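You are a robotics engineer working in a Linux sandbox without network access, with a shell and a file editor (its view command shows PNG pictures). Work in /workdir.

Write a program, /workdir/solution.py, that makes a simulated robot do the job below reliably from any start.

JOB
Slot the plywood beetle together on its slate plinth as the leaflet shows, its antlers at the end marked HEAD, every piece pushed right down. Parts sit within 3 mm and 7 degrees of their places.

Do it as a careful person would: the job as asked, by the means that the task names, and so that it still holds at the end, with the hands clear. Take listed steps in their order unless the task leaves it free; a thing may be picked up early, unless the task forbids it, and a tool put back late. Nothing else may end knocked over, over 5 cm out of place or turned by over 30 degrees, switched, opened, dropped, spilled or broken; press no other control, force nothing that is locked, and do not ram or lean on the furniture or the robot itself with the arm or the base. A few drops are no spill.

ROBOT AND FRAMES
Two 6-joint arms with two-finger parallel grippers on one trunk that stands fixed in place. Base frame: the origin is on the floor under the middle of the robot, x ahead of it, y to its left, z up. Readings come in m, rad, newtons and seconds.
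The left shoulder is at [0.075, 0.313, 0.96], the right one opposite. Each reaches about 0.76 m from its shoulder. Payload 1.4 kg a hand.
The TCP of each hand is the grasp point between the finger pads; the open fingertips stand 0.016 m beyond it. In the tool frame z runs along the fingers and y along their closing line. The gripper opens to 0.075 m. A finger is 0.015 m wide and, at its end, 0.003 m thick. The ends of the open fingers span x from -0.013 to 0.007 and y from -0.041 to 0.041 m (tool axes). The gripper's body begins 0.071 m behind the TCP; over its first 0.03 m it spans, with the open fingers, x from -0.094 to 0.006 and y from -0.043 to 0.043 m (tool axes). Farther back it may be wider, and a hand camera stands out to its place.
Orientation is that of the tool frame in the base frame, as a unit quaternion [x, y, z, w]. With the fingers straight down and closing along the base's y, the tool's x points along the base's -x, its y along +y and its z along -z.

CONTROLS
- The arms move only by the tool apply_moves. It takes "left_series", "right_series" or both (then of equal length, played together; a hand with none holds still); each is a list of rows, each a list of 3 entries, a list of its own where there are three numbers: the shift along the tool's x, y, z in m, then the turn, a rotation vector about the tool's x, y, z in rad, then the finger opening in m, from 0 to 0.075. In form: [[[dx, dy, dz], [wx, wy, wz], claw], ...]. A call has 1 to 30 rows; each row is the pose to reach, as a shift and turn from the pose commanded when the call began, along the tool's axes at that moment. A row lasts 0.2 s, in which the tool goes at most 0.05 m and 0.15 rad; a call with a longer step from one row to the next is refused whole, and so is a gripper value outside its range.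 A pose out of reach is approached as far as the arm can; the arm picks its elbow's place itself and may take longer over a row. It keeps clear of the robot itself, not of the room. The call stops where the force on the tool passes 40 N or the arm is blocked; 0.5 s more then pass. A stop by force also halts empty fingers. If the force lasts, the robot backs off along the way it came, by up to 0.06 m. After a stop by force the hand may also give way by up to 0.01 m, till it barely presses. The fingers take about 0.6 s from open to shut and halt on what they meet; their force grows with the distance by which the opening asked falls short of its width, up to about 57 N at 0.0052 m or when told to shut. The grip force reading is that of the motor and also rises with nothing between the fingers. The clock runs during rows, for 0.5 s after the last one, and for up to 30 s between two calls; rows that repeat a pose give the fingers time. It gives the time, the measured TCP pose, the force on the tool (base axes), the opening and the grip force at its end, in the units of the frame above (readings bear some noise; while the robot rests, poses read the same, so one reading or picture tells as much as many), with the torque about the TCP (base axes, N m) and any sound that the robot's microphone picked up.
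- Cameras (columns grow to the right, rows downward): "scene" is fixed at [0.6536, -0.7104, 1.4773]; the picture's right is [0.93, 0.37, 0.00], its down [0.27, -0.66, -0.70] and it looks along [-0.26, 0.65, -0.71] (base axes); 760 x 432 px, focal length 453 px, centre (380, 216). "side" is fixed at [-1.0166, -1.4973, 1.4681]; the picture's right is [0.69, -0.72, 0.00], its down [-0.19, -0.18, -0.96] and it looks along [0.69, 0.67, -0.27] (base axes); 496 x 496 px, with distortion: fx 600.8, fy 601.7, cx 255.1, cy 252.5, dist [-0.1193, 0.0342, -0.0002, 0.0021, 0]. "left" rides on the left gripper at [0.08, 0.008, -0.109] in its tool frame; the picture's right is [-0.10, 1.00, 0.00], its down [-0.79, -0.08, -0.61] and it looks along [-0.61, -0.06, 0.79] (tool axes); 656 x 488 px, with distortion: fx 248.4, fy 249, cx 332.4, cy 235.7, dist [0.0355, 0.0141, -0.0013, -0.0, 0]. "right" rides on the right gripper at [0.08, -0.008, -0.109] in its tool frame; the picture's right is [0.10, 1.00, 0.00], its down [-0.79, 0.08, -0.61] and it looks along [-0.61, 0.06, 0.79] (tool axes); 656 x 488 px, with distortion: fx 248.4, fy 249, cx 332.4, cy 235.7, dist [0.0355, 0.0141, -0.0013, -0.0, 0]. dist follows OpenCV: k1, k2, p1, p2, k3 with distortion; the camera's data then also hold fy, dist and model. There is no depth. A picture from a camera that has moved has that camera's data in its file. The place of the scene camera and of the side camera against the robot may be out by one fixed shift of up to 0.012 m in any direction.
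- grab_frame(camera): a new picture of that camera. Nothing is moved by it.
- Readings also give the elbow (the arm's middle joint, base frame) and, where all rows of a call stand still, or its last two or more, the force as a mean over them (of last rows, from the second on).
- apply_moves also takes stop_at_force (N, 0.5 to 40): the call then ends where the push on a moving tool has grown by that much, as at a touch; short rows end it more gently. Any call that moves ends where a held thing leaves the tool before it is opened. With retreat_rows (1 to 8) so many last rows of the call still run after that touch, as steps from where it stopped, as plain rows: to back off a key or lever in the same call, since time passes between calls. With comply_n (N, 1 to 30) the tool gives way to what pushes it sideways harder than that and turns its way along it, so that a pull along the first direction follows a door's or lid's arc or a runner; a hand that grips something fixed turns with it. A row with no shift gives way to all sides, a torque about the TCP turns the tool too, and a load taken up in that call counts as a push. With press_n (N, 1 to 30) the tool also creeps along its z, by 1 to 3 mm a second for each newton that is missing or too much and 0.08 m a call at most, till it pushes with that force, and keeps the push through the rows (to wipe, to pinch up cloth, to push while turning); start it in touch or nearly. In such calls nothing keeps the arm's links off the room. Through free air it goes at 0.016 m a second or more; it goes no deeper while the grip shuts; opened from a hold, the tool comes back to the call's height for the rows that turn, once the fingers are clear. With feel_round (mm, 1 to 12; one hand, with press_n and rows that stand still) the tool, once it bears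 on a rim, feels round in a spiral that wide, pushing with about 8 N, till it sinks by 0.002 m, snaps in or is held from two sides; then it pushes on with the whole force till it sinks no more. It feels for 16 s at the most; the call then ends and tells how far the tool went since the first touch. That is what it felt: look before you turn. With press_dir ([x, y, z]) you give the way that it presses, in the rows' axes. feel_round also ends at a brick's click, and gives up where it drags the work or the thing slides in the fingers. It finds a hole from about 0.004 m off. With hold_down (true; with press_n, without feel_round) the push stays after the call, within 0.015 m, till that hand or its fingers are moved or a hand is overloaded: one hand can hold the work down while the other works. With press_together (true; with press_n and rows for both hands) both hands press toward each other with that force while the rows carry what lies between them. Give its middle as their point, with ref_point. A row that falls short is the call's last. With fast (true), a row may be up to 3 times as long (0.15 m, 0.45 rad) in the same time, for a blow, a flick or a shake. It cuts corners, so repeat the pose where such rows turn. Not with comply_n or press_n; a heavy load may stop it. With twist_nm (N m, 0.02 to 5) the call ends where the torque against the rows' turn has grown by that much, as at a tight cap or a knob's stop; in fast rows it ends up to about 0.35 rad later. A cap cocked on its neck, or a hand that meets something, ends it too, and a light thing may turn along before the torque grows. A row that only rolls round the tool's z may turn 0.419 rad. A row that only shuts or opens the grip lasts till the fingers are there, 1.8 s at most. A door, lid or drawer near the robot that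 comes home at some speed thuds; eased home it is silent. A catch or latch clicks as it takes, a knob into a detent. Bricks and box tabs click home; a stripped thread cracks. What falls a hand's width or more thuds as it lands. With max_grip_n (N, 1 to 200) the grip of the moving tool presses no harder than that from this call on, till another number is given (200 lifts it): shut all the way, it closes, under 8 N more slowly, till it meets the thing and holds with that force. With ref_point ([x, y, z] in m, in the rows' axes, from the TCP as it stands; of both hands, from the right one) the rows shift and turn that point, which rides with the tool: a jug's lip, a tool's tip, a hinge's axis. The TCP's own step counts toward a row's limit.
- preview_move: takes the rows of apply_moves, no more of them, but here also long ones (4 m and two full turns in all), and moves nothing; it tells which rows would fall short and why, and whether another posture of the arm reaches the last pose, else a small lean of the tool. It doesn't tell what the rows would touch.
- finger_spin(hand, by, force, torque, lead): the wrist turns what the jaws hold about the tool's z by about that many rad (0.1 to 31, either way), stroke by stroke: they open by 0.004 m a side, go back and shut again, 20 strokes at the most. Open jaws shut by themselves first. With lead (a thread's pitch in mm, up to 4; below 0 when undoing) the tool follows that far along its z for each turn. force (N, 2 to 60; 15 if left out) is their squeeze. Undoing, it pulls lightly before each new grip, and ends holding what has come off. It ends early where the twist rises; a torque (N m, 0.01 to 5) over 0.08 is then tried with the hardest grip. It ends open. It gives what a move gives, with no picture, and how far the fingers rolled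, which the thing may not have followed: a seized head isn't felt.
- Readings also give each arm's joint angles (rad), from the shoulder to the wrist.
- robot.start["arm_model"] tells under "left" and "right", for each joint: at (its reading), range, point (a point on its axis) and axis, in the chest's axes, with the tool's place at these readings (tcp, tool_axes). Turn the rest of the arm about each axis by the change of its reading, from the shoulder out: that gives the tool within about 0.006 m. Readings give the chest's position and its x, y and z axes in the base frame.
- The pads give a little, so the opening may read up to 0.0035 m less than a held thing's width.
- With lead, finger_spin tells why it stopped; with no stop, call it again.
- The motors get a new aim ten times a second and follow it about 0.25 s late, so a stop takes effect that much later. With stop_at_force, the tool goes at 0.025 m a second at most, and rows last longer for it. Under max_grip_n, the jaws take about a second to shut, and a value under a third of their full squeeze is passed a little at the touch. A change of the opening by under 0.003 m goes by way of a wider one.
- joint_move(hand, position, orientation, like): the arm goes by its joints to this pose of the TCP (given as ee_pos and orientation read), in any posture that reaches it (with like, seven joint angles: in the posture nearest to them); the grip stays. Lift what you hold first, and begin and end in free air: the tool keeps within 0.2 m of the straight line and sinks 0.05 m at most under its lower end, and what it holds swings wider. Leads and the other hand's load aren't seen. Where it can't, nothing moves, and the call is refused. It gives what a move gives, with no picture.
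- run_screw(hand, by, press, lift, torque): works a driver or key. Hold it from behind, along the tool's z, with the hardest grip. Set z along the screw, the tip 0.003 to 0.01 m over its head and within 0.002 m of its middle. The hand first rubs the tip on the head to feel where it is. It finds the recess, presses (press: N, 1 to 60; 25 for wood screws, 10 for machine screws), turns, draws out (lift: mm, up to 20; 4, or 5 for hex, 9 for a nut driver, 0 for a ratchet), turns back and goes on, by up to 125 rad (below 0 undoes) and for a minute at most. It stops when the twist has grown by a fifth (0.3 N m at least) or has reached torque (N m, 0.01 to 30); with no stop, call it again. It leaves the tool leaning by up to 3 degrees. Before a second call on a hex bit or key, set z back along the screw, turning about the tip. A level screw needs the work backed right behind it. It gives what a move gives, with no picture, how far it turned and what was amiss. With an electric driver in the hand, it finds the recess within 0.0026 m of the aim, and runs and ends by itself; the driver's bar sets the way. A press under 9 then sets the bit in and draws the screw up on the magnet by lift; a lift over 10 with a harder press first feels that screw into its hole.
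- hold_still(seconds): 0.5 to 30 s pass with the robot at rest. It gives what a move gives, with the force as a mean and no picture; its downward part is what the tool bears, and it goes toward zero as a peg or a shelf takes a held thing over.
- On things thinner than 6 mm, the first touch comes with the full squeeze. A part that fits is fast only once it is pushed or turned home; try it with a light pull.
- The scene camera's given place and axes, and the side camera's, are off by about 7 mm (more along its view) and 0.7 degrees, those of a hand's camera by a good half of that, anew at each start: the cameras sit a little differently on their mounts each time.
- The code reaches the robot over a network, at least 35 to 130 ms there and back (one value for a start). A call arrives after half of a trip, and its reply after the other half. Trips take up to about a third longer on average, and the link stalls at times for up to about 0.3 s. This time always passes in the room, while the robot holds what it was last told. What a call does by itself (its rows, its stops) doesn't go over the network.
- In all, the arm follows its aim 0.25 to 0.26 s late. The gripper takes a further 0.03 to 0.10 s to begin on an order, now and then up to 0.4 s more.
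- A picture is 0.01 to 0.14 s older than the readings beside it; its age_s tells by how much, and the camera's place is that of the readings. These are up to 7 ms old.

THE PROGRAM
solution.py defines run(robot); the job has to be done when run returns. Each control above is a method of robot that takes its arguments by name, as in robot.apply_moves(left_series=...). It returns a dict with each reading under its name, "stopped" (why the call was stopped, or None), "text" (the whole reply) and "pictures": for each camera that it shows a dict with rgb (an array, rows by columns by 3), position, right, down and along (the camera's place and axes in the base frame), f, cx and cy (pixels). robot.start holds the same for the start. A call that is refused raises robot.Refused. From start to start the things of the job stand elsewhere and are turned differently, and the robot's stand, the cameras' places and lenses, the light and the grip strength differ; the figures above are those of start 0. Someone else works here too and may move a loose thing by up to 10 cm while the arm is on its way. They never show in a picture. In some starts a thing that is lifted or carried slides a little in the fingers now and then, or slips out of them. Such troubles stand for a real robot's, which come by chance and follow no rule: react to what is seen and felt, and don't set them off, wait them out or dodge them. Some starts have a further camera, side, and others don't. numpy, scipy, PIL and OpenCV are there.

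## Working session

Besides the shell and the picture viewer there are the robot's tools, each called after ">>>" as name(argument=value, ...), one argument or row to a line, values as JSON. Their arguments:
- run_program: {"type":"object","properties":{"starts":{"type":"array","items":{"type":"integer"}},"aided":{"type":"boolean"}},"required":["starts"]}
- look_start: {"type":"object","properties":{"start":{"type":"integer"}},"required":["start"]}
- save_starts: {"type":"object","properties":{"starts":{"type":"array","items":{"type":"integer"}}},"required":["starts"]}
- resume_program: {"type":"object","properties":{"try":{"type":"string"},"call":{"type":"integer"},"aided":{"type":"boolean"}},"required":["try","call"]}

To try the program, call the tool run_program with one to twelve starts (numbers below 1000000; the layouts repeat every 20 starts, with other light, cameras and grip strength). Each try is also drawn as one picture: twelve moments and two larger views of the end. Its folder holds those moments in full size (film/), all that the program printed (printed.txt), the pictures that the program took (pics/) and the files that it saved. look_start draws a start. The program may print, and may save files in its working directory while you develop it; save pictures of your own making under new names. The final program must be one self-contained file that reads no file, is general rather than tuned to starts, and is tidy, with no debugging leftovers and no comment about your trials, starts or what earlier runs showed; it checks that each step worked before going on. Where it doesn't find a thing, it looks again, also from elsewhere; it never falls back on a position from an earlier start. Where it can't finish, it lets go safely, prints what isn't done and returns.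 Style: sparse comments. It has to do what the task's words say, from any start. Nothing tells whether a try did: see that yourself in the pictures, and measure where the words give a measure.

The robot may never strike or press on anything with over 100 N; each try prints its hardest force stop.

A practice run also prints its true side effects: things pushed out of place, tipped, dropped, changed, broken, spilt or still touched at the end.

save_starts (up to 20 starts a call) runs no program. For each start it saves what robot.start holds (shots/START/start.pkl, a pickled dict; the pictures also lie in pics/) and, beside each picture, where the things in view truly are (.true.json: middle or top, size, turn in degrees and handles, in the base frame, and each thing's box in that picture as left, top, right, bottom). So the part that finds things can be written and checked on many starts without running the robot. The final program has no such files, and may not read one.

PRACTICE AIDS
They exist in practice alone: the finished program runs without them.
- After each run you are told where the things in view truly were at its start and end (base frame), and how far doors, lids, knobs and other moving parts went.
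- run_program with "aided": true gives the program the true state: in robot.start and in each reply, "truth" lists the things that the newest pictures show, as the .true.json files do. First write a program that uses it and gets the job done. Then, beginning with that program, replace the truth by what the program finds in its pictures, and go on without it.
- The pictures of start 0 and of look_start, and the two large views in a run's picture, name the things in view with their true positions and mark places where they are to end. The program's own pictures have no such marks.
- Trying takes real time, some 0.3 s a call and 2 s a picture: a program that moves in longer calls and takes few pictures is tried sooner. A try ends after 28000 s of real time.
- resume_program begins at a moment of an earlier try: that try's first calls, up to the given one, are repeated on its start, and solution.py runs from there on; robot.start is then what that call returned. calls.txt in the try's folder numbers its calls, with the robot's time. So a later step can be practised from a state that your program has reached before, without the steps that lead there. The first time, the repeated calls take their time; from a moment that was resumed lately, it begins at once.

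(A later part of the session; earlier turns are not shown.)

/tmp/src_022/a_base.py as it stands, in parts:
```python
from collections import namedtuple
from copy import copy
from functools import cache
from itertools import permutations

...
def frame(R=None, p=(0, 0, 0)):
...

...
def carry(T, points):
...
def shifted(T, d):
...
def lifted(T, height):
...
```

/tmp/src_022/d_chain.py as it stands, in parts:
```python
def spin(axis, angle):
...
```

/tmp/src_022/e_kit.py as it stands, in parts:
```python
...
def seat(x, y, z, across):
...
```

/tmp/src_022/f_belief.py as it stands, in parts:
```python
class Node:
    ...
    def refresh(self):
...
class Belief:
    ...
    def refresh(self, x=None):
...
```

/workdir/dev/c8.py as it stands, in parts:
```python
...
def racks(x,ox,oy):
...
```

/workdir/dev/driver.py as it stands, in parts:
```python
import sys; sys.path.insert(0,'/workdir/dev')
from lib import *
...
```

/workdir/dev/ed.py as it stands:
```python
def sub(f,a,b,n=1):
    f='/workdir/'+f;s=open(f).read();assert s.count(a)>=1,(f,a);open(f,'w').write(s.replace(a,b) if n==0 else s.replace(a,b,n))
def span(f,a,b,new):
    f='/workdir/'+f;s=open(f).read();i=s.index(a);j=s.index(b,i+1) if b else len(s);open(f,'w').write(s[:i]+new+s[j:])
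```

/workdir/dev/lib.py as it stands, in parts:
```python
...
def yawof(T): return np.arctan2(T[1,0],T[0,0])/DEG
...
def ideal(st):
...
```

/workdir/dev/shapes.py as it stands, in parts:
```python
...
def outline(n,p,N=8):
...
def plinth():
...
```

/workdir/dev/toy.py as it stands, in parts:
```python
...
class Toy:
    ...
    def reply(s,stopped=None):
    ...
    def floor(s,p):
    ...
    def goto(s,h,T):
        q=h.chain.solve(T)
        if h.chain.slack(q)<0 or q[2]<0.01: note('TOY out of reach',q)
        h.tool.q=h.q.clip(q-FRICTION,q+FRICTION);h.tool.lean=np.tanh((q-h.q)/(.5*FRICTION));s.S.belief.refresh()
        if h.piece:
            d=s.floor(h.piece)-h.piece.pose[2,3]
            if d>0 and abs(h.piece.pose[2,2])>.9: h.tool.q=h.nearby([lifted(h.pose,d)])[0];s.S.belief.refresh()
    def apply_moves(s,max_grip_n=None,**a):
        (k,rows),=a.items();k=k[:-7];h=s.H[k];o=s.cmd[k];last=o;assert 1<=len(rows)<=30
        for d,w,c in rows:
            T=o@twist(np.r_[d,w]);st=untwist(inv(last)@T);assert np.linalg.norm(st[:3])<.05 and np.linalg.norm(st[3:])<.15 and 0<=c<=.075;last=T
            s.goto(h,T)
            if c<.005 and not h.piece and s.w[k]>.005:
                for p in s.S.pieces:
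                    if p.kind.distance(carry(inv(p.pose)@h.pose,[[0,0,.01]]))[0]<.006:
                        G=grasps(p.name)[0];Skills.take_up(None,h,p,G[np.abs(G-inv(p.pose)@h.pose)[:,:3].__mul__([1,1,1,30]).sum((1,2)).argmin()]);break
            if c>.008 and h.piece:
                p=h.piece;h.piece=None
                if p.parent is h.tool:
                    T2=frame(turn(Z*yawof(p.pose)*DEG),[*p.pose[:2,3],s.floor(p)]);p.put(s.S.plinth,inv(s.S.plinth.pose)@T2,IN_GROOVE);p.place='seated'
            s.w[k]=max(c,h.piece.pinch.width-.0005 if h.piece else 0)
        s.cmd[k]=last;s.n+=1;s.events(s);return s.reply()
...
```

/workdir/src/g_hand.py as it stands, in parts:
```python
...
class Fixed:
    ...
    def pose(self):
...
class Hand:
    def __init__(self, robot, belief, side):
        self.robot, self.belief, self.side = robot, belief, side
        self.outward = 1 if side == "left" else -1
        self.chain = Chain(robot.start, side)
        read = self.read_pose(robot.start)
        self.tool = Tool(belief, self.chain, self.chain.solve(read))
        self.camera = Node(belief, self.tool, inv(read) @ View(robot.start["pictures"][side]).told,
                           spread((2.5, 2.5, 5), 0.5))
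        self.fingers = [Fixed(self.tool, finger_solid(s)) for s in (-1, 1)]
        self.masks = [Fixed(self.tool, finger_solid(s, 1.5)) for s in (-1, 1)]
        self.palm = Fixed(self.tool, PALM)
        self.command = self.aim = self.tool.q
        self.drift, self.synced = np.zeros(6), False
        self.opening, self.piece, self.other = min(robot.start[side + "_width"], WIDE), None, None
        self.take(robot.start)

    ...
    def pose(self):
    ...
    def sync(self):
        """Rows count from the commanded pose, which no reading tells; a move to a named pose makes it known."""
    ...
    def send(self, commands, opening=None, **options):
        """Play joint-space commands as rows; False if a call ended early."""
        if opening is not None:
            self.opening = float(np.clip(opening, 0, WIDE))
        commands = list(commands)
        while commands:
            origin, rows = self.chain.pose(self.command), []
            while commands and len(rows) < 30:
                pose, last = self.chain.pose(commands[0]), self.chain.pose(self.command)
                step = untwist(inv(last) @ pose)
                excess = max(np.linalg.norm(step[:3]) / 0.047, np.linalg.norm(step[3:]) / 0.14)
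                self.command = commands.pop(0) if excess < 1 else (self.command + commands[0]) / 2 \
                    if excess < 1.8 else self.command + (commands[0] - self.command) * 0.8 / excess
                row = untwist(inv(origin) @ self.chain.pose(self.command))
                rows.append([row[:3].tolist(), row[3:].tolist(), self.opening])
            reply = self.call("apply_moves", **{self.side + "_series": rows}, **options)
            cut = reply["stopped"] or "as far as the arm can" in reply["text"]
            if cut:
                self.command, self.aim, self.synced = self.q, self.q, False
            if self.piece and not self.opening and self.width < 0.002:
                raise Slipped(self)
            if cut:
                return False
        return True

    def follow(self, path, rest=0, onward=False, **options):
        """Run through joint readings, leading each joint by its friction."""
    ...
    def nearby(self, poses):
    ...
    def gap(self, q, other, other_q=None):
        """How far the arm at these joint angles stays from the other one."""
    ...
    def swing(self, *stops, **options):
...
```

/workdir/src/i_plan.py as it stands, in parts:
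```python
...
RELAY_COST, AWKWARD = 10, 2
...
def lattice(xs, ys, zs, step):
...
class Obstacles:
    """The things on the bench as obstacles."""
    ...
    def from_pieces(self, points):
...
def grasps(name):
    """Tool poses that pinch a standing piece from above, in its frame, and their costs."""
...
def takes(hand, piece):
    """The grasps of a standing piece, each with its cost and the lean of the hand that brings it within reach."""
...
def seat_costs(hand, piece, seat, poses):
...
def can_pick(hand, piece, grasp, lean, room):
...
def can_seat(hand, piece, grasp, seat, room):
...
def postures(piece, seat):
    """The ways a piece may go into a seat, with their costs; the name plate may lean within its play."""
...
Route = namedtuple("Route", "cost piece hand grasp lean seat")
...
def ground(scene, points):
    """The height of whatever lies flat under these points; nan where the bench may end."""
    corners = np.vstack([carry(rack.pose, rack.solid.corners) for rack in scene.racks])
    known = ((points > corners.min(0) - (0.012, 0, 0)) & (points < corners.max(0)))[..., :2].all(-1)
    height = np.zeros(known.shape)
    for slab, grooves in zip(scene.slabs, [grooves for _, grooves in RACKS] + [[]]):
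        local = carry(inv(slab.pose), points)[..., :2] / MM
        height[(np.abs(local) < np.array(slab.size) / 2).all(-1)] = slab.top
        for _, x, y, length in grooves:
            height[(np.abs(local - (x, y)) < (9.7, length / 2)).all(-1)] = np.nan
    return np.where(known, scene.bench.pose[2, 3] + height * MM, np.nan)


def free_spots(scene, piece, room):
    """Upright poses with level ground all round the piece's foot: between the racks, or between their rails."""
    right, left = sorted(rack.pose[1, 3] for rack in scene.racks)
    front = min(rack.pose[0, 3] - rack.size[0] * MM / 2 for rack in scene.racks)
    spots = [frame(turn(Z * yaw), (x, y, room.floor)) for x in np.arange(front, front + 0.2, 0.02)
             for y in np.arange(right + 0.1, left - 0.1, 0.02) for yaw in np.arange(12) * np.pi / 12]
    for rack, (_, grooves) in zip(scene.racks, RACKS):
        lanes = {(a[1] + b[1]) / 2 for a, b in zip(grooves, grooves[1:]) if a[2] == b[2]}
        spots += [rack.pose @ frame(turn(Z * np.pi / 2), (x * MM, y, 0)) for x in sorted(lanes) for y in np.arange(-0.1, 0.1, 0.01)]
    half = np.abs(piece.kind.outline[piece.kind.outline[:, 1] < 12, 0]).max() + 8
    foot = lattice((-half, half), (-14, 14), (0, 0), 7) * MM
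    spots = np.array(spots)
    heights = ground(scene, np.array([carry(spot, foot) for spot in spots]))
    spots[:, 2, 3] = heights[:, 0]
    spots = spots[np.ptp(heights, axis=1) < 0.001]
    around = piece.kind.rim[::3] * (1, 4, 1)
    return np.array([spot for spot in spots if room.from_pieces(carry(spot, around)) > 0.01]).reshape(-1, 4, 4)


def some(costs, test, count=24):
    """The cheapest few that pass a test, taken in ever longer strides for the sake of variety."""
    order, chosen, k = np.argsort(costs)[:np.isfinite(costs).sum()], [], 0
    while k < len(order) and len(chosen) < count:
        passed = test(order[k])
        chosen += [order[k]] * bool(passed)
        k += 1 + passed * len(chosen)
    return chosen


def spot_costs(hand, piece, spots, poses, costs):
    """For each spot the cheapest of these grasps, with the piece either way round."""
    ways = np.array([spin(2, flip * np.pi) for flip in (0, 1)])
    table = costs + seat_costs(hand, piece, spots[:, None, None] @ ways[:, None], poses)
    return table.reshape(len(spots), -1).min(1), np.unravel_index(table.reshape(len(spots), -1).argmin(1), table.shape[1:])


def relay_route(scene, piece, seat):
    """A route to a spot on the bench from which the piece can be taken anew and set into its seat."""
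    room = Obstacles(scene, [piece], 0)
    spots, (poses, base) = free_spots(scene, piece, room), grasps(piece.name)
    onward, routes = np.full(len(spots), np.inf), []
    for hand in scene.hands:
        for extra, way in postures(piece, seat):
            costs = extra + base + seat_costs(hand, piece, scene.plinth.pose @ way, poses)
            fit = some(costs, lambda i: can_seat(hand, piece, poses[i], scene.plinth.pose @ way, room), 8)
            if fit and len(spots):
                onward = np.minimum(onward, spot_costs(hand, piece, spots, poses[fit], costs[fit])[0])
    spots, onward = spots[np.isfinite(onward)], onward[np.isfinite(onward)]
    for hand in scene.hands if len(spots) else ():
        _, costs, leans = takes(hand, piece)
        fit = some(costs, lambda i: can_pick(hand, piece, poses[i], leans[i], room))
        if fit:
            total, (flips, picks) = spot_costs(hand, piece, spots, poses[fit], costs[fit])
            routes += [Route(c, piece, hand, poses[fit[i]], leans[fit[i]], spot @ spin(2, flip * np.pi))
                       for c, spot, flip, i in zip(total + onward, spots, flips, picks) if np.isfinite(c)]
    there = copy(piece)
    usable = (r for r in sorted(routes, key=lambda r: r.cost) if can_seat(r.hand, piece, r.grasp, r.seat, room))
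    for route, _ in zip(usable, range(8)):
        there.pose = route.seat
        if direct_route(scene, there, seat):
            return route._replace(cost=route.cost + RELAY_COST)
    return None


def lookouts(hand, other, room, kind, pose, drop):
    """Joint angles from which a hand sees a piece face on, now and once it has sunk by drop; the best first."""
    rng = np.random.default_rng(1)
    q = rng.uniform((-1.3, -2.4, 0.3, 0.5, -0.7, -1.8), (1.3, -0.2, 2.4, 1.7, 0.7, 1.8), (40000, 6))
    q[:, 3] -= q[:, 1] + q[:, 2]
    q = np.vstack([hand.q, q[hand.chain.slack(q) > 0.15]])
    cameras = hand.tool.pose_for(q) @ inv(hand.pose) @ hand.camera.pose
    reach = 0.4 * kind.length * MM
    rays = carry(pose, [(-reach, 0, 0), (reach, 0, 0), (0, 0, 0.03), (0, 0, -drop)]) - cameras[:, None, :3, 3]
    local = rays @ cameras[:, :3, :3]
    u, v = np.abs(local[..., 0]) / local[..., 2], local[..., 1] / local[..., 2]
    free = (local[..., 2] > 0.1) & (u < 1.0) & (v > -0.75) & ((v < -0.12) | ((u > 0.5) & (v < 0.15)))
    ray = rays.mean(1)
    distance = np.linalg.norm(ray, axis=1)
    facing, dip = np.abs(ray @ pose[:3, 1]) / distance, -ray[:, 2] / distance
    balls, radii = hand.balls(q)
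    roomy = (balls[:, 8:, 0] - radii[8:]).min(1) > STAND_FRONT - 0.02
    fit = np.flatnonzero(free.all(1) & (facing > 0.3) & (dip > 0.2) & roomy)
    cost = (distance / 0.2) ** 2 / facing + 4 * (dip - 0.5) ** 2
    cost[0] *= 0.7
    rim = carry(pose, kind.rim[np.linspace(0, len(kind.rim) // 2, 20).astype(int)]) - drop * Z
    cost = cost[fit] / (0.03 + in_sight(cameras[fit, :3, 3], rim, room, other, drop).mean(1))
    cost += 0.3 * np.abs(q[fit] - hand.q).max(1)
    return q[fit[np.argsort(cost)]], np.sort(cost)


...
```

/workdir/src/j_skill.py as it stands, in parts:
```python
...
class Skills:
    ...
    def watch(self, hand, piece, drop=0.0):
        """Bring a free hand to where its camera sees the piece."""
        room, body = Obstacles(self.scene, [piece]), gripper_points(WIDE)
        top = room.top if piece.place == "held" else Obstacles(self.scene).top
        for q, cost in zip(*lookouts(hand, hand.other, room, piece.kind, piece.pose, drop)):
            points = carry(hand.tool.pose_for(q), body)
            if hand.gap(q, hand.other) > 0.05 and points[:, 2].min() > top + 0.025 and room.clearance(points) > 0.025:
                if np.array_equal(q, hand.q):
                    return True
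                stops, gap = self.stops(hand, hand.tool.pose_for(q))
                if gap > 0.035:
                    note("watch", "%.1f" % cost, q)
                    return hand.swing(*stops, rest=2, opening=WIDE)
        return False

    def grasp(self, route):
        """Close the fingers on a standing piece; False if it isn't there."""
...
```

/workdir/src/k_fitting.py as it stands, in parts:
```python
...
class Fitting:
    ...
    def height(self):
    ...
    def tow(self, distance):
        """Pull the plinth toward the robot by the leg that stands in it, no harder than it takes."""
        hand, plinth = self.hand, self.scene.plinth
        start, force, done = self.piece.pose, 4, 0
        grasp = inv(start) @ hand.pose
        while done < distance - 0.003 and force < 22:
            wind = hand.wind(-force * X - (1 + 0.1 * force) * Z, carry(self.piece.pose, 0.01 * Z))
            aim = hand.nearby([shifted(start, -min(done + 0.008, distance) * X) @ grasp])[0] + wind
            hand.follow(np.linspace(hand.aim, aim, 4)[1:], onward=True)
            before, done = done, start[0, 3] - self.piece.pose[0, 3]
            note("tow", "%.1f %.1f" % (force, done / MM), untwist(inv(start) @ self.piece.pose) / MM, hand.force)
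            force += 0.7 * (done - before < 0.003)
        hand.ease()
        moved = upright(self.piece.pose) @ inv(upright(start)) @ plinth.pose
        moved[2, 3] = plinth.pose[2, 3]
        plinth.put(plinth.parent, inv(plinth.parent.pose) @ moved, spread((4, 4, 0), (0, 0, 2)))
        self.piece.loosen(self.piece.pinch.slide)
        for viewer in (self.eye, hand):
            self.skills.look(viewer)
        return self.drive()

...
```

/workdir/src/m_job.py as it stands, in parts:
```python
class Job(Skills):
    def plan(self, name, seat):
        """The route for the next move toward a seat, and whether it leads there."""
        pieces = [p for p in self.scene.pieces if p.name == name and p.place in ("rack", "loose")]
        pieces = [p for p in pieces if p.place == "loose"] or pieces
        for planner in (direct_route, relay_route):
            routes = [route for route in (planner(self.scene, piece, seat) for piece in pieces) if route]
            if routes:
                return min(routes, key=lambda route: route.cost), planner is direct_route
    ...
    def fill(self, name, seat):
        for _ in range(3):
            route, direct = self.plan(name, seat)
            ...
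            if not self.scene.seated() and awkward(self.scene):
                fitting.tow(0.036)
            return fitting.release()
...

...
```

```bash
cd /workdir; cat > /tmp/e.py <<'E'
import sys; sys.path.insert(0,'/workdir/dev')
from ed import *
P='src/i_plan.py'
span(P,'def spot_costs','def lookouts','''def relay_route(scene, piece, seat):
    """A route to a spot on level ground from which the piece can be taken anew and set into its seat."""
    room, (poses, base) = Obstacles(scene, [piece], 0), grasps(piece.name)
    spots, first, second = free_spots(scene, piece, room), [], []
    for hand in scene.hands:
        _, costs, leans = takes(hand, piece)
        first += [Route(costs[i], piece, hand, poses[i], leans[i], None)
                  for i in some(costs, lambda i: can_pick(hand, piece, poses[i], leans[i], room))]
        for extra, way in postures(piece, seat):
            costs = extra + base + seat_costs(hand, piece, scene.plinth.pose @ way, poses)
            second += [Route(costs[i], piece, hand, poses[i], 0, way)
                       for i in some(costs, lambda i: can_seat(hand, piece, poses[i], scene.plinth.pose @ way, room), 12)]
    if not (first and second and len(spots)):
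        return None
    a, b = (np.array([r.cost + seat_costs(r.hand, piece, spots, r.grasp) for r in routes]).T for routes in (first, second))
    total, there = a.min(1) + b.min(1) + 20 * np.abs(spots[:, 0, 3] - scene.racks[0].pose[0, 3] + 0.06), copy(piece)
    for k in cheapest(total, 150):
        there.pose = spots[k]
        if any(can_pick(second[i].hand, there, second[i].grasp, 0, room) for i in cheapest(b[k], 3)):
            for i in cheapest(a[k], 3):
                if can_seat(first[i].hand, piece, first[i].grasp, spots[k], room):
                    return first[i]._replace(cost=total[k] + RELAY_COST, seat=spots[k])
    return None


''')
sub(P,'''def some(costs, test, count=24):''','''def cheapest(costs, count=None):
    return np.argsort(costs)[:np.isfinite(costs).sum()][:count]


def some(costs, test, count=24):''')
sub(P,'order, chosen, k = np.argsort(costs)[:np.isfinite(costs).sum()], [], 0','order, chosen, k = cheapest(costs), [], 0')
sub(P,'''    return np.array([spot for spot in spots if room.from_pieces(carry(spot, around)) > 0.01]).reshape(-1, 4, 4)''',
'''    spots = np.array([spot for spot in spots if room.from_pieces(carry(spot, around)) > 0.01]).reshape(-1, 4, 4)
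    return np.concatenate([spots, spots @ spin(2, np.pi)])''')
sub(P,'''    for slab, grooves in zip(scene.slabs, [grooves for _, grooves in RACKS] + [[]]):''','''    rails = [[(x, y, 19.4, length) for _, x, y, length in grooves] for _, grooves in RACKS]
    for slab, uneven in zip(scene.slabs, rails + [HOLES]):''')
sub(P,'''        for _, x, y, length in grooves:
            height[(np.abs(local - (x, y)) < (9.7, length / 2)).all(-1)] = np.nan''','''        for x, y, *size in uneven:
            height[(np.abs(local - (x, y)) < np.array(size) / 2).all(-1)] = np.nan''')
sub(P,'foot = lattice((-half, half), (-14, 14), (0, 0), 7) * MM','foot = lattice((-half, half), (-14, 14), (0, 0), 6) * MM')
sub('src/m_job.py','fitting.tow(0.036)','fitting.tow(TOW)')
sub('src/m_job.py','class Job(','TOW = 0.04\n\n\nclass Job(')
sub('dev/d2.py','-.036*X','-TOW*X')
E
python /tmp/e.py; cd dev; (python d2.py 0 12 7 16 2 4 6 9 11 14 > /tmp/a & python d2.py 1 19 8 17 3 5 10 13 15 18 >/tmp/b; wait); sort -n /tmp/a /tmp/b
```

```text
0 l4/3 TOW l12/9 r1/3 RELAY(r19 l0E30 0.47,-0.27,0.746)r1 l1 l3/6 l8E30 l1 l0 l3/3 l1 l9E33 l3 r2 r2/3 r6
1 r1 TOW r1 r2/3 RELAY(r19 l0E30 0.47,-0.34,0.746)r0 l1 l3/6 l9E33 l3 l1 l7/6 l1 l9E33 NONE:head piece[5s] r5 r2 NONE:name plate[6s]
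2 r1 r2 r1 r3/6 l1 l1 l4/6 l1 l3 l1 l5 l3/6 l1 r2 r3 r6[5s]
3 r1 r1 r1 r0 l0 l0 l1 l0 l1 l0 l2 l1 l1 r2 r2 r6[6s]
4 r1 r1 r1 r0 l0 l0 l0 l0 l0 l0 l1 l1 l1 r2 r2 r6
5 r1 r2 r1 r3/6 l1 l1 l4/6 l2 l2 l1 l3 l4/6 l3 r2 r2 r6[4s]
6 r1 r2 r1 r0 l0 l0 l0 l0 l0 l0 l1 l1 l1 r2 r2 r6[7s]
7 l2 TOW r2 r1 r4/6 l0 l0 l3/6 l0 l0 l0 l1 l4/6 l1 r7 r3 RELAY(r13 l0 0.44,-0.03,0.740)l6[16s]
8 r1 r1 r1 r3/6 l2 l3 l9/6 l2 r4/3 l1 RELAY(l12 l0 0.38,-0.05,0.740)r1 l4/6 l1 r2 r3 r9[10s]
9 l2 l3/3 r1 r3/6 l1 l1 l3/6 l1 l1 l1 l1 l4/6 l1 r2 r3 r6
10 l2 r1 l7/6 r5/9 l1 l1 l4/6 l1 l1 l0 l3 l4/6 l1 r3 r3 r6
11 r1 r1 l8/6 r0 l0 l0 l0 l0 l1 l0 l1 l1 l1 r2 r2 r6
12 l2 TOW l5/3 r2/3 r9E36 l1 l3/6 l9E33 l1 l2 l3/6 l3 l8E30 l1 r3 r6/6 r6
13 l1 l2 r1 r2 l0 l1 l1 l0 l1 l0 l2 l1 l1 r2 r3 r6
14 r1 r1 r1 r0 l0 l0 l1 l0 l1 l0 l2 l1 l1 r1 r2 r6[7s]
15 r1 r1 r1 r0 l0 l1 l1 l0 l2 l0 l3 l1 l1 r2 r2 r6[7s]
16 r1 TOW r1 r1 r2/6 l1 l1 l4/6 r2 l1 l4 l1 l9E33 RELAY(l10 l0 0.44,0.05,0.740)r0[5s] r1 r1 r6
17 r1 TOW r2 r1 r2/6 l0 l0 l4/6 l1 l0 l1 l1 l7/9 l3 r2 r2 r6
18 r1 r1 r1 r0 l0 l0 l1 l0 l1 l0 l2 l1 l1 r1 r2 r6[7s]
19 l5/3 TOW l10/6 r1/3 RELAY(r20 l0E30 0.47,-0.29,0.746)r1 l1 l3/6 l8E30 l1 l0 l3/3 l1 l9E33 l3 r3 r2/3 r6
```

```bash
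cd /workdir/dev; cat > q2.py <<'E'
from lib import *
for n in (12,15):
    S=scene=ideal(1);S.plinth.put(S.bench,shifted(S.plinth.local,-TOW*X),ANYWHERE*0)
    for name,seat in sum(STEPS,[])[:n]:
        p=[p for p in S.pieces if p.name==name and p.place!='seated'][0];p.place='seated';p.seat=seat;p.put(S.plinth,seat,IN_GROOVE)
    name,seat=sum(STEPS,[])[n];piece=[p for p in S.pieces if p.name==name][0]
    room, (poses, base) = Obstacles(scene, [piece], 0), grasps(piece.name)
    spots, first, second = free_spots(scene, piece, room), [], []
    for hand in scene.hands:
        _, costs, leans = takes(hand, piece)
        first += [Route(costs[i], piece, hand, poses[i], leans[i], None)
                  for i in some(costs, lambda i: can_pick(hand, piece, poses[i], leans[i], room))]
        for extra, way in postures(piece, seat):
            costs = extra + base + seat_costs(hand, piece, scene.plinth.pose @ way, poses)
            second += [Route(costs[i], piece, hand, poses[i], 0, way)
                       for i in some(costs, lambda i: can_seat(hand, piece, poses[i], scene.plinth.pose @ way, room), 12)]
    f=lambda R:[(r.hand.side[0],round(r.cost),round(np.arcsin(r.grasp[0,2])/DEG)) for r in R]
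    print(name,len(spots),f(first),f(second))
    a, b = (np.array([r.cost + seat_costs(r.hand, piece, spots, r.grasp) for r in routes]).T for routes in (first, second))
    total=a.min(1)+b.min(1);there=copy(piece)
    for k in cheapest(total,12):
        there.pose=spots[k];print(spots[k][:3,3],round(yawof(spots[k])),'%.1f %.1f'%(a[k].min(),b[k].min()),[can_pick(second[i].hand, there, second[i].grasp, 0, room) for i in cheapest(b[k], 3)],[can_seat(first[i].hand, piece, first[i].grasp, spots[k], room) for i in cheapest(a[k],3)])
    print(np.unique(spots[:,:3,3].round(2),axis=0).T)
E
python q2.py
```

```text
head piece 440 [('l', 0, 0), ('l', 0, 0), ('l', 1, 0), ('l', 1, 0), ('l', 1, 6), ('l', 1, -6), ('l', 1, -6), ('l', 1, 0), ('l', 1, 6), ('l', 1, 12), ('l', 1, 12), ('l', 1, 12), ('l', 1, 12), ('l', 1, -18), ('l', 1, 0), ('l', 1, -6), ('l', 1, -6), ('l', 1, 6), ('l', 1, -12), ('l', 2, 12), ('l', 2, -12), ('l', 2, 0), ('l', 2, 24), ('l', 2, -18)] [('l', 6, -48), ('l', 6, -48), ('l', 6, -48), ('l', 6, -54), ('l', 6, -54), ('l', 7, -54), ('l', 7, -60), ('l', 8, -60), ('l', 6, 48), ('l', 6, 48), ('l', 6, 48), ('l', 6, 54), ('l', 6, 54), ('l', 7, 54), ('l', 7, 60), ('l', 8, 60), ('r', 1, -12), ('r', 2, -24), ('r', 3, -30), ('r', 3, -30), ('r', 4, -36), ('r', 4, -36), ('r', 4, -42), ('r', 5, -42), ('r', 5, -48), ('r', 6, -48), ('r', 6, -54), ('r', 7, -54), ('r', 1, 12), ('r', 2, 24), ('r', 3, 30), ('r', 3, 30), ('r', 4, 36), ('r', 4, 36), ('r', 4, 42), ('r', 5, 42), ('r', 5, 48), ('r', 6, 48), ('r', 6, 54), ('r', 7, 54)]
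[0.46 0.17 0.75] -90 0.0 4.3 [np.False_, np.False_, np.False_] [True, True, True]
[0.46 0.17 0.75] 90 0.0 4.3 [np.False_, np.False_, np.False_] [True, True, True]
[0.46 0.18 0.75] 90 0.0 4.9 [np.False_, np.False_, np.False_] [True, True, True]
[0.46 0.18 0.75] -90 0.0 4.9 [np.False_, np.False_, np.False_] [True, True, True]
[0.46 0.19 0.75] -90 0.0 5.2 [np.False_, np.False_, np.False_] [True, True, True]
[0.46 0.19 0.75] 90 0.0 5.2 [np.False_, np.False_, np.False_] [True, True, True]
[0.46 0.2  0.75] 90 0.0 5.2 [np.False_, np.False_, np.False_] [True, True, True]
[0.46 0.2  0.75] -90 0.0 5.2 [np.False_, np.False_, np.False_] [True, True, True]
[0.46 0.23 0.75] 90 0.0 5.6 [np.False_, np.False_, np.False_] [True, True, True]
[0.52 0.19 0.75] 90 0.0 5.6 [np.False_, np.False_, np.False_] [True, True, True]
[0.52 0.21 0.75] 90 0.0 5.6 [np.False_, np.False_, np.False_] [True, True, True]
[0.52 0.22 0.75] 90 0.0 5.6 [np.False_, np.False_, np.False_] [True, True, True]
[[ 0.46  0.46  0.46  0.46  0.46  0.46  0.46  0.46  0.46  0.47  0.47  0.47  0.47  0.47  0.47  0.47  0.47  0.47  0.47  0.47  0.47  0.47  0.47  0.47  0.47  0.47  0.47  0.47  0.47  0.49  0.49  0.49
   0.49  0.49  0.49  0.49  0.51  0.52  0.52  0.52  0.52  0.52  0.52  0.52  0.52  0.52  0.53  0.54  0.54  0.54  0.54  0.54  0.54  0.54  0.54  0.54  0.54  0.54  0.54  0.54  0.54  0.54  0.54  0.54
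   0.54  0.54  0.55  0.55  0.56  0.56  0.56  0.56  0.56  0.56  0.56  0.57  0.57  0.57  0.57  0.57  0.57  0.57  0.57  0.57  0.57  0.59  0.59  0.59  0.59  0.59  0.59  0.61  0.61  0.61  0.61  0.61
   0.61  0.61  0.61  0.61  0.61  0.61  0.61  0.62  0.62  0.62  0.62  0.62  0.62  0.62  0.63  0.63  0.63  0.63  0.63  0.63  0.63  0.63  0.63  0.63  0.63  0.63  0.63  0.63  0.63  0.63  0.63]
 [ 0.17  0.18  0.19  0.2   0.21  0.22  0.23  0.24  0.25 -0.42 -0.41 -0.4  -0.39 -0.38 -0.37 -0.36 -0.35 -0.34 -0.33 -0.32 -0.31 -0.3  -0.29 -0.28 -0.27 -0.26 -0.25 -0.24 -0.13  0.27  0.28  0.29
   0.3   0.31  0.32  0.33 -0.17  0.17  0.18  0.19  0.2   0.21  0.22  0.23  0.24  0.25 -0.17 -0.42 -0.41 -0.4  -0.39 -0.38 -0.37 -0.36 -0.35 -0.34 -0.33 -0.32 -0.31 -0.3  -0.29 -0.28 -0.27 -0.26
  -0.25 -0.24 -0.17 -0.11  0.27  0.28  0.29  0.3   0.31  0.32  0.33 -0.17  0.17  0.18  0.19  0.2   0.21  0.22  0.23  0.24  0.25 -0.17  0.03  0.05  0.07  0.09  0.11 -0.17 -0.15 -0.07 -0.05 -0.03
  -0.01  0.01  0.03  0.05  0.07  0.09  0.11  0.27  0.28  0.29  0.3   0.31  0.32  0.33  0.17  0.18  0.19  0.2   0.21  0.22  0.23  0.24  0.25  0.26  0.27  0.28  0.29  0.3   0.31  0.32  0.33]
 [ 0.75  0.75  0.75  0.75  0.75  0.75  0.75  0.75  0.75  0.75  0.75  0.75  0.75  0.75  0.75  0.75  0.75  0.75  0.75  0.75  0.75  0.75  0.75  0.75  0.75  0.75  0.75  0.75  0.75  0.75  0.75  0.75
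   0.75  0.75  0.75  0.75  0.74  0.75  0.75  0.75  0.75  0.75  0.75  0.75  0.75  0.75  0.74  0.75  0.75  0.75  0.75  0.75  0.75  0.75  0.75  0.75  0.75  0.75  0.75  0.75  0.75  0.75  0.75  0.75
   0.75  0.75  0.74  0.75  0.75  0.75  0.75  0.75  0.75  0.75  0.75  0.74  0.75  0.75  0.75  0.75  0.75  0.75  0.75  0.75  0.75  0.74  0.74  0.74  0.74  0.74  0.74  0.74  0.74  0.74  0.74  0.74
   0.74  0.74  0.74  0.74  0.74  0.74  0.74  0.75  0.75  0.75  0.75  0.75  0.75  0.75  0.75  0.75  0.75  0.75  0.75  0.75  0.75  0.75  0.75  0.75  0.75  0.75  0.75  0.75  0.75  0.75  0.75]]
name plate 304 [('r', 0, 0), ('r', 0, 0), ('r', 0, 0), ('r', 0, 0), ('r', 0, 6), ('r', 0, -6), ('r', 0, 0), ('r', 0, 0), ('r', 1, -6), ('r', 1, 0), ('r', 1, 0), ('r', 1, 6), ('r', 1, 6), ('r', 1, 6), ('r', 1, 0), ('r', 1, 0), ('r', 1, 12), ('r', 1, 0), ('r', 1, -12), ('r', 1, 6), ('r', 1, 18), ('r', 1, -12), ('r', 1, 6), ('r', 1, 6)] [('l', 3, -30), ('l', 6, -36), ('l', 6, -36), ('l', 7, -36), ('l', 7, -36), ('l', 7, -42), ('l', 8, -36), ('l', 8, -36), ('l', 9, -30), ('l', 10, -30), ('l', 10, -30), ('l', 3, 30), ('l', 6, 36), ('l', 6, 36), ('l', 7, 36), ('l', 7, 36), ('l', 7, 42), ('l', 8, 36), ('l', 8, 36), ('l', 9, 30), ('l', 10, 30), ('l', 10, 30)]
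[[ 0.46  0.46  0.46  0.46  0.46  0.46  0.46  0.47  0.47  0.47  0.47  0.47  0.47  0.47  0.47  0.47  0.47  0.47  0.47  0.47  0.47  0.47  0.47  0.47  0.49  0.49  0.49  0.49  0.51  0.52  0.52  0.52
   0.52  0.52  0.52  0.52  0.53  0.54  0.54  0.54  0.54  0.54  0.54  0.54  0.54  0.54  0.54  0.54  0.54  0.54  0.54  0.54  0.54  0.54  0.55  0.56  0.56  0.56  0.56  0.57  0.57  0.57  0.57  0.57
   0.57  0.57  0.57  0.59  0.59  0.59  0.59  0.59  0.61  0.61  0.61  0.61  0.61  0.61  0.61  0.61  0.61  0.61  0.61  0.61  0.62  0.62  0.62  0.62  0.63  0.63  0.63  0.63  0.63  0.63  0.63  0.63
   0.63  0.63  0.63  0.63  0.63  0.63  0.63]
 [ 0.18  0.19  0.2   0.21  0.22  0.23  0.24 -0.41 -0.4  -0.39 -0.38 -0.37 -0.36 -0.35 -0.34 -0.33 -0.32 -0.31 -0.3  -0.29 -0.28 -0.27 -0.26 -0.25  0.29  0.3   0.31  0.32 -0.17  0.18  0.19  0.2
   0.21  0.22  0.23  0.24 -0.17 -0.41 -0.4  -0.39 -0.38 -0.37 -0.36 -0.35 -0.34 -0.33 -0.32 -0.31 -0.3  -0.29 -0.28 -0.27 -0.26 -0.25 -0.17  0.29  0.3   0.31  0.32 -0.17  0.18  0.19  0.2   0.21
   0.22  0.23  0.24 -0.17  0.03  0.05  0.07  0.09 -0.17 -0.15 -0.07 -0.05 -0.03 -0.01  0.01  0.03  0.05  0.07  0.09  0.11  0.29  0.3   0.31  0.32  0.18  0.19  0.2   0.21  0.22  0.23  0.24  0.25
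   0.26  0.27  0.28  0.29  0.3   0.31  0.32]
 [ 0.75  0.75  0.75  0.75  0.75  0.75  0.75  0.75  0.75  0.75  0.75  0.75  0.75  0.75  0.75  0.75  0.75  0.75  0.75  0.75  0.75  0.75  0.75  0.75  0.75  0.75  0.75  0.75  0.74  0.75  0.75  0.75
   0.75  0.75  0.75  0.75  0.74  0.75  0.75  0.75  0.75  0.75  0.75  0.75  0.75  0.75  0.75  0.75  0.75  0.75  0.75  0.75  0.75  0.75  0.74  0.75  0.75  0.75  0.75  0.74  0.75  0.75  0.75  0.75
   0.75  0.75  0.75  0.74  0.74  0.74  0.74  0.74  0.74  0.74  0.74  0.74  0.74  0.74  0.74  0.74  0.74  0.74  0.74  0.74  0.75  0.75  0.75  0.75  0.75  0.75  0.75  0.75  0.75  0.75  0.75  0.75
   0.75  0.75  0.75  0.75  0.75  0.75  0.75]]
```

```bash
cd /workdir; cat > /tmp/e.py <<'E'
import sys; sys.path.insert(0,'/workdir/dev')
from ed import *
P='src/i_plan.py'
span(P,'def some(','def relay_route','''def varied(poses, costs, test):
    """For each slant of the hand, the cheapest grasp that passes a test."""
    slants = defaultdict(list)
    for i in cheapest(costs):
        slants[tuple(poses[i, :3, 1:3].round(3).flat)].append(i)
    return [i for group in slants.values() for i in islice(filter(test, group[:30]), 1)]


''')
sub(P,'some(costs, lambda i: can_pick','varied(poses, costs, lambda i: can_pick')
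sub(P,'some(costs, lambda i: can_seat(hand, piece, poses[i], scene.plinth.pose @ way, room), 12)','varied(poses, costs, lambda i: can_seat(hand, piece, poses[i], scene.plinth.pose @ way, room))')
sub('src/a_base.py','import namedtuple','import defaultdict, namedtuple')
sub('src/a_base.py','import permutations','import islice')
sub(P,'corners.min(0) - (0.012, 0, 0)','corners.min(0) - (0.025, 0, 0)')
sub(P,'np.arange(front, front + 0.2, 0.02)','np.arange(front - 0.01, front + 0.16, 0.01)')
sub(P,'''    half = np.abs(piece.kind.outline[''','''    spots += [scene.plinth.pose @ frame(p=(x, y, 0)) for x in np.arange(-0.1, 0.1, 0.008) for y in (-0.071, 0.071)]
    half = np.abs(piece.kind.outline[''')
sub(P,'(-14, 14), (0, 0), 6)','(-13, 13), (0, 0), 6)')
sub(P,'between the racks, or between their rails','on the bench, between rails or on the plinth')
sub(P,'np.abs(spots[:, 0, 3] - scene.racks[0].pose[0, 3] + 0.06)','(scene.racks[0].pose[0, 3] - 0.08 - spots[:, 0, 3]).clip(0)')
sub(P,'+ 20 * (scene','+ 60 * (scene')
E
python /tmp/e.py; grep -n permutations src/*.py; cd dev; (python d2.py 0 7 16 > /tmp/a & python d2.py 1 19 8 >/tmp/b; wait); sort -n /tmp/a /tmp/b
```

```text
0 l4/3 TOW l12/9 r1/3 RELAY(r19 l0E30 0.47,-0.28,0.746)r1[5s] l1 l3/6 l8E30 l1 l0 l3/3 l1 l9E33 l3 r2 r2/3 r6
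1 r1 TOW r1 r2/3 RELAY(r19 l0E30 0.47,-0.34,0.746)r0[5s] l1 l3/6 l9E33 l3 l1 l7/6 l1 l9E33 RELAY(l16 l0 0.42,-0.17,0.740)r2[4s] r5 r2 RELAY(r17 l0 0.41,-0.15,0.740)l7[5s]
7 l2 TOW r2 r1 r4/6 l0 l0 l3/6 l0 l0 l0 l1 l4/6 l1 r7 r3 RELAY(r13 l0 0.42,0.01,0.740)l6[8s]
8 r1 r1 r1 r3/6 l2 l3 l9/6 l2 r4/3 l1 RELAY(l13 l0 0.38,-0.03,0.740)r1 l4/6 l1 r2 r3 r9[9s]
16 r1 TOW r1 r1 r2/6 l1 l1 l4/6 r2 l1 l4 l1 l9E33 RELAY(l10 l0 0.44,0.05,0.740)r0[6s] r1 r1 r6
19 l5/3 TOW l10/6 r1/3 RELAY(r20 l0E30 0.47,-0.28,0.746)r1[4s] l1 l3/6 l8E30 l1 l0 l3/3 l1 l9E33 l3 r3 r2/3 r6
```

```bash
cd /workdir; cat > /tmp/e.py <<'E'
import sys; sys.path.insert(0,'/workdir/dev')
from ed import *
G='src/g_hand.py'
sub(G,'''            if cut:
                return False
        return True
''','''            if "the other arm" in reply["text"] and not (self.other.piece or self.yielding):
                self.other.give_way()
                self.sync()
            if cut:
                return False
        return True

    def give_way(self):
        """Draw back a little from the other arm."""
        steps = np.array([(0, 6, 2), (-4, 4, 3), (0, 3, 5), (3, 5, 3), (-5, 0, 3), (0, 0, 6)]) * (0.01, 0.01 * self.outward, 0.01)
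        q = self.nearby([shifted(self.pose, step) for step in steps]).clip(*(self.chain.limits + (0.05, -0.05)).T)
        self.yielding = True
        self.swing(q[self.gap(q, self.other).argmax()], rest=1)
        self.yielding = False
''')
sub(G,'self.drift, self.synced = np.zeros(6), False','self.drift, self.synced, self.yielding = np.zeros(6), False, False')
J='src/j_skill.py'
sub(J,'''        for q, cost in zip(*lookouts(hand, hand.other''','''        busy = hand.other.nearby([lifted(hand.other.pose, z) for z in (0.015, -drop)])
        for q, cost in zip(*lookouts(hand, hand.other''')
sub(J,'if hand.gap(q, hand.other) > 0.05 and','if hand.gap(q, hand.other, busy).min() > 0.05 and')
E
python /tmp/e.py; cd dev; (timeout 500 python toy.py 0 & timeout 500 python toy.py 1; wait); grep -E '=====|TOY|END' /tmp/toy0/log.txt /tmp/toy1/log.txt | cut -c1-150 | grep -E 'EDGE|False|TOY|END'
```

```text
Stuck('the leg arch does not go in')
Stuck('the leg arch does not go in')
```

```bash
cd /workdir; head -40 /tmp/toy0/log.txt | cut -c1-170
```

```text
   4 survey 0 left ['plinth', 'rack', 'rack']
   9 survey 0 right ['plinth', 'rack', 'rack']
  11 survey 1 left ['rack', 'plinth']
  14 survey 1 right ['rack']
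  17 survey 2 left ['plinth', 'rack', 'rack']
  20 survey 2 right ['plinth', 'rack']
  20 ##### 0 call 20 cpu 21
  20 ===== leg arch left True cost 3.6 lean 3 tilt 42 [-21.7   0.   45. ] 
  20 LOOK 1 l grasp 0.64/1636
  21 grasp miss [-0.   0.1 -0.1] [0. 0. 0. 0. 0. 0.]
  21 width 0.0055
  21 watch 2.8 [ 0.6 -1.3  1.8  0.3 -0.3  0.3]
  21 LOOK 2 r observe 0.63/1584 held 0.50/106 [ 0.9 -0.   0.2 -0.3 -6.4 -1. ]
  21 LOOK 3 l observe 0.65/934 held 0.55/107 [ 0.3  0.  -0.1 -1.  -4.8  1.8]
  21 peck [-0.1 -0.   1.3 -0.4  0.1  0.1] [0 0 0] [-0.  0. -0.  0.  0.  0.]
  21 pressed [ -50.3  -38.4   10.6 -131.4  184.3   29.3] [0 0 0]
  22 LOOK 4 r settled 0.63/1519 held 0.49/119 [ 0.4 -0.  -0.5 -0.7 -4.7  1. ]
  22 seen [ -48.4  -36.7   10.  -128.3  182.1   28.6]
  22 pressed [ -85.8  -62.9   -1.8 -207.3  322.7   41.9] [0 0 0]
  22 LOOK 5 r settled 0.63/1502 held 0.59/134 [ 0.3 -0.  -0.7 -0.7 -4.1  0.1]
  22 seen [ -83.4  -59.6    9.9 -196.5  314.6   40.1]
  22 peck [-0.1 -0.   0.7 -0.4  0.2  1.1] [0 0 0] [-0.  0. -0.  0.  0.  0.]
  22 pressed [ -50.4  -38.7   10.  -132.2  184.6   30.2] [0 0 0]
  22 pressed [ -87.7  -64.7   -2.  -209.9  325.2   43.3] [0 0 0]
  22 LOOK 6 r settled 0.63/1454 held 0.56/117 [ 0.3 -0.1 -0.6 -0.7 -3.2 -0.8]
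  22 seen [ -85.9  -62.4   -1.9 -204.   321.5   41. ]
  22 tow 4.0 51.6 [ -19.4  -43.   -23.5 -125.9   79.9  -19.7] [0 0 0]
  23 LOOK 7 r tow 0.61/1462 held 0.62/80 [ 0.3 -0.1 -0.4 -1.  -3.3 -1.4]
  23 LOOK 8 l tow 0.48/458 held 0.54/88 [-0.2 -0.  -0.2 -1.6 -0.2 -0.2]
  23 pressed [-124.4  -54.5  -33.9 -321.   463.6   30.3] [0 0 0]
  23 LOOK 9 r settled 0.60/1355 held 0.49/6 [-0.4 -0.  -0.2 -1.6 -2.1 -0.2]
  23 seen [-125.   -54.7  -34.2 -321.1  462.8   30.8]
  23 LOOK 10 r release 0.54/1565 leg arch 0.03/165
  23 seated leg arch [-0.2 -0.2 -1.6 42.  -1.4  1.3] [ 0.4  0.4  0.6 19.2  5.1  5.1]
  23 ##### 1 call 62 cpu 24
  24 ===== leg arch left True cost 13.0 lean 9 tilt 60 [ 8.3  0.  48.3] 
  24 LOOK 11 l grasp 0.64/1627
  24 grasp miss [-0.1 -0.1 -0.1] [-0.  0. -0.  0.  0.  0.]
  24 width 0.0055
  24 watch 3.2 [ 0.6 -1.3  1.8  0.3 -0.3  0.3]
```

```bash
cd /workdir; cat > /tmp/e.py <<'E'
import sys; sys.path.insert(0,'/workdir/dev')
from ed import *
span('dev/toy.py','        h.tool.q=h.q.clip','    def apply_moves','''        q0=h.q;f=s.floor(h.piece) if h.piece else 0;z0=h.piece.pose[2,3] if h.piece else 0
        h.tool.q=h.q.clip(q-FRICTION,q+FRICTION);h.tool.lean=np.tanh((q-h.q)/(.5*FRICTION));s.S.belief.refresh()
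        if h.piece:
            z=h.piece.pose[2,3]
            if z<f or (z0<f+.001 and (h.chain.pose(q)[2,3]<h.chain.pose(q0)[2,3])):
                h.tool.q=q0+(h.q-q0)*np.clip((z0-f)/max(z0-z,1e-6),0,1)*(z0>f+.001);s.S.belief.refresh()
''')
E
python /tmp/e.py; cd dev; (timeout 500 python toy.py 0 & timeout 500 python toy.py 1; wait); grep -E '=====|TOY|END' /tmp/toy0/log.txt /tmp/toy1/log.txt | cut -c1-150 | grep -E 'EDGE|False|TOY|END'
```

```text
done
Stuck('the name plate cannot be brought to its seat')
/tmp/toy0/log.txt:  35 ===== leg arch right False cost 13.2 lean 0 tilt 0 [-6.  0. 47.] 
/tmp/toy0/log.txt:  42 ===== spine right False cost 19.6 lean 0 tilt 0 [-14.   -6.7  52.7] EDGE 30
/tmp/toy0/log.txt:  51 ===== large rib left True cost 8.4 lean 0 tilt 0 [-0.  -6.7 50.2] EDGE 30
/tmp/toy0/log.txt:  62 ===== antlers left True cost 8.7 lean 0 tilt 22 [22.6 -7.1 56.9] EDGE 33
/tmp/toy0/log.txt:  67 ===== head piece left False cost 14.8 lean 0 tilt 0 [ 2.  0. 30.] 
/tmp/toy1/log.txt:  34 ===== spine right False cost 21.9 lean 0 tilt 0 [-14.   -6.7  52.7] EDGE 30
/tmp/toy1/log.txt:  44 ===== large rib left True cost 8.7 lean 0 tilt 0 [-0.  -7.1 49.8] EDGE 33
/tmp/toy1/log.txt:  60 ===== antlers left False cost 19.9 lean 0 tilt -23 [-22.5  -6.7  57.2] EDGE 30
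/tmp/toy1/log.txt:  66 ===== head piece left False cost 15.9 lean 0 tilt 0 [-2.  0. 30.] 
/tmp/toy1/log.txt:  74 ===== wing case right False cost 14.8 lean 0 tilt 0 [-2.  0. 38.] 
```

```bash
cd /workdir; cp dev/driver.py solution.py; cat solution.py
```

```text
import sys; sys.path.insert(0,'/workdir/dev')
from lib import *
RESUME={}
def run(robot):
    robot=Counted(robot);st=int(os.getcwd().split('start')[1].split('_')[0])
    if st in RESUME:
        K,robot.n=load('/workdir/runs/'+RESUME[st],robot)
    else:
        K=Job(robot)
    try: K.build();print('done')
    except (Stuck,Slipped) as e:
        note('END',repr(e));print(repr(e),len(K.scene.seated()))
        for h in K.hands: K.look(h)
```

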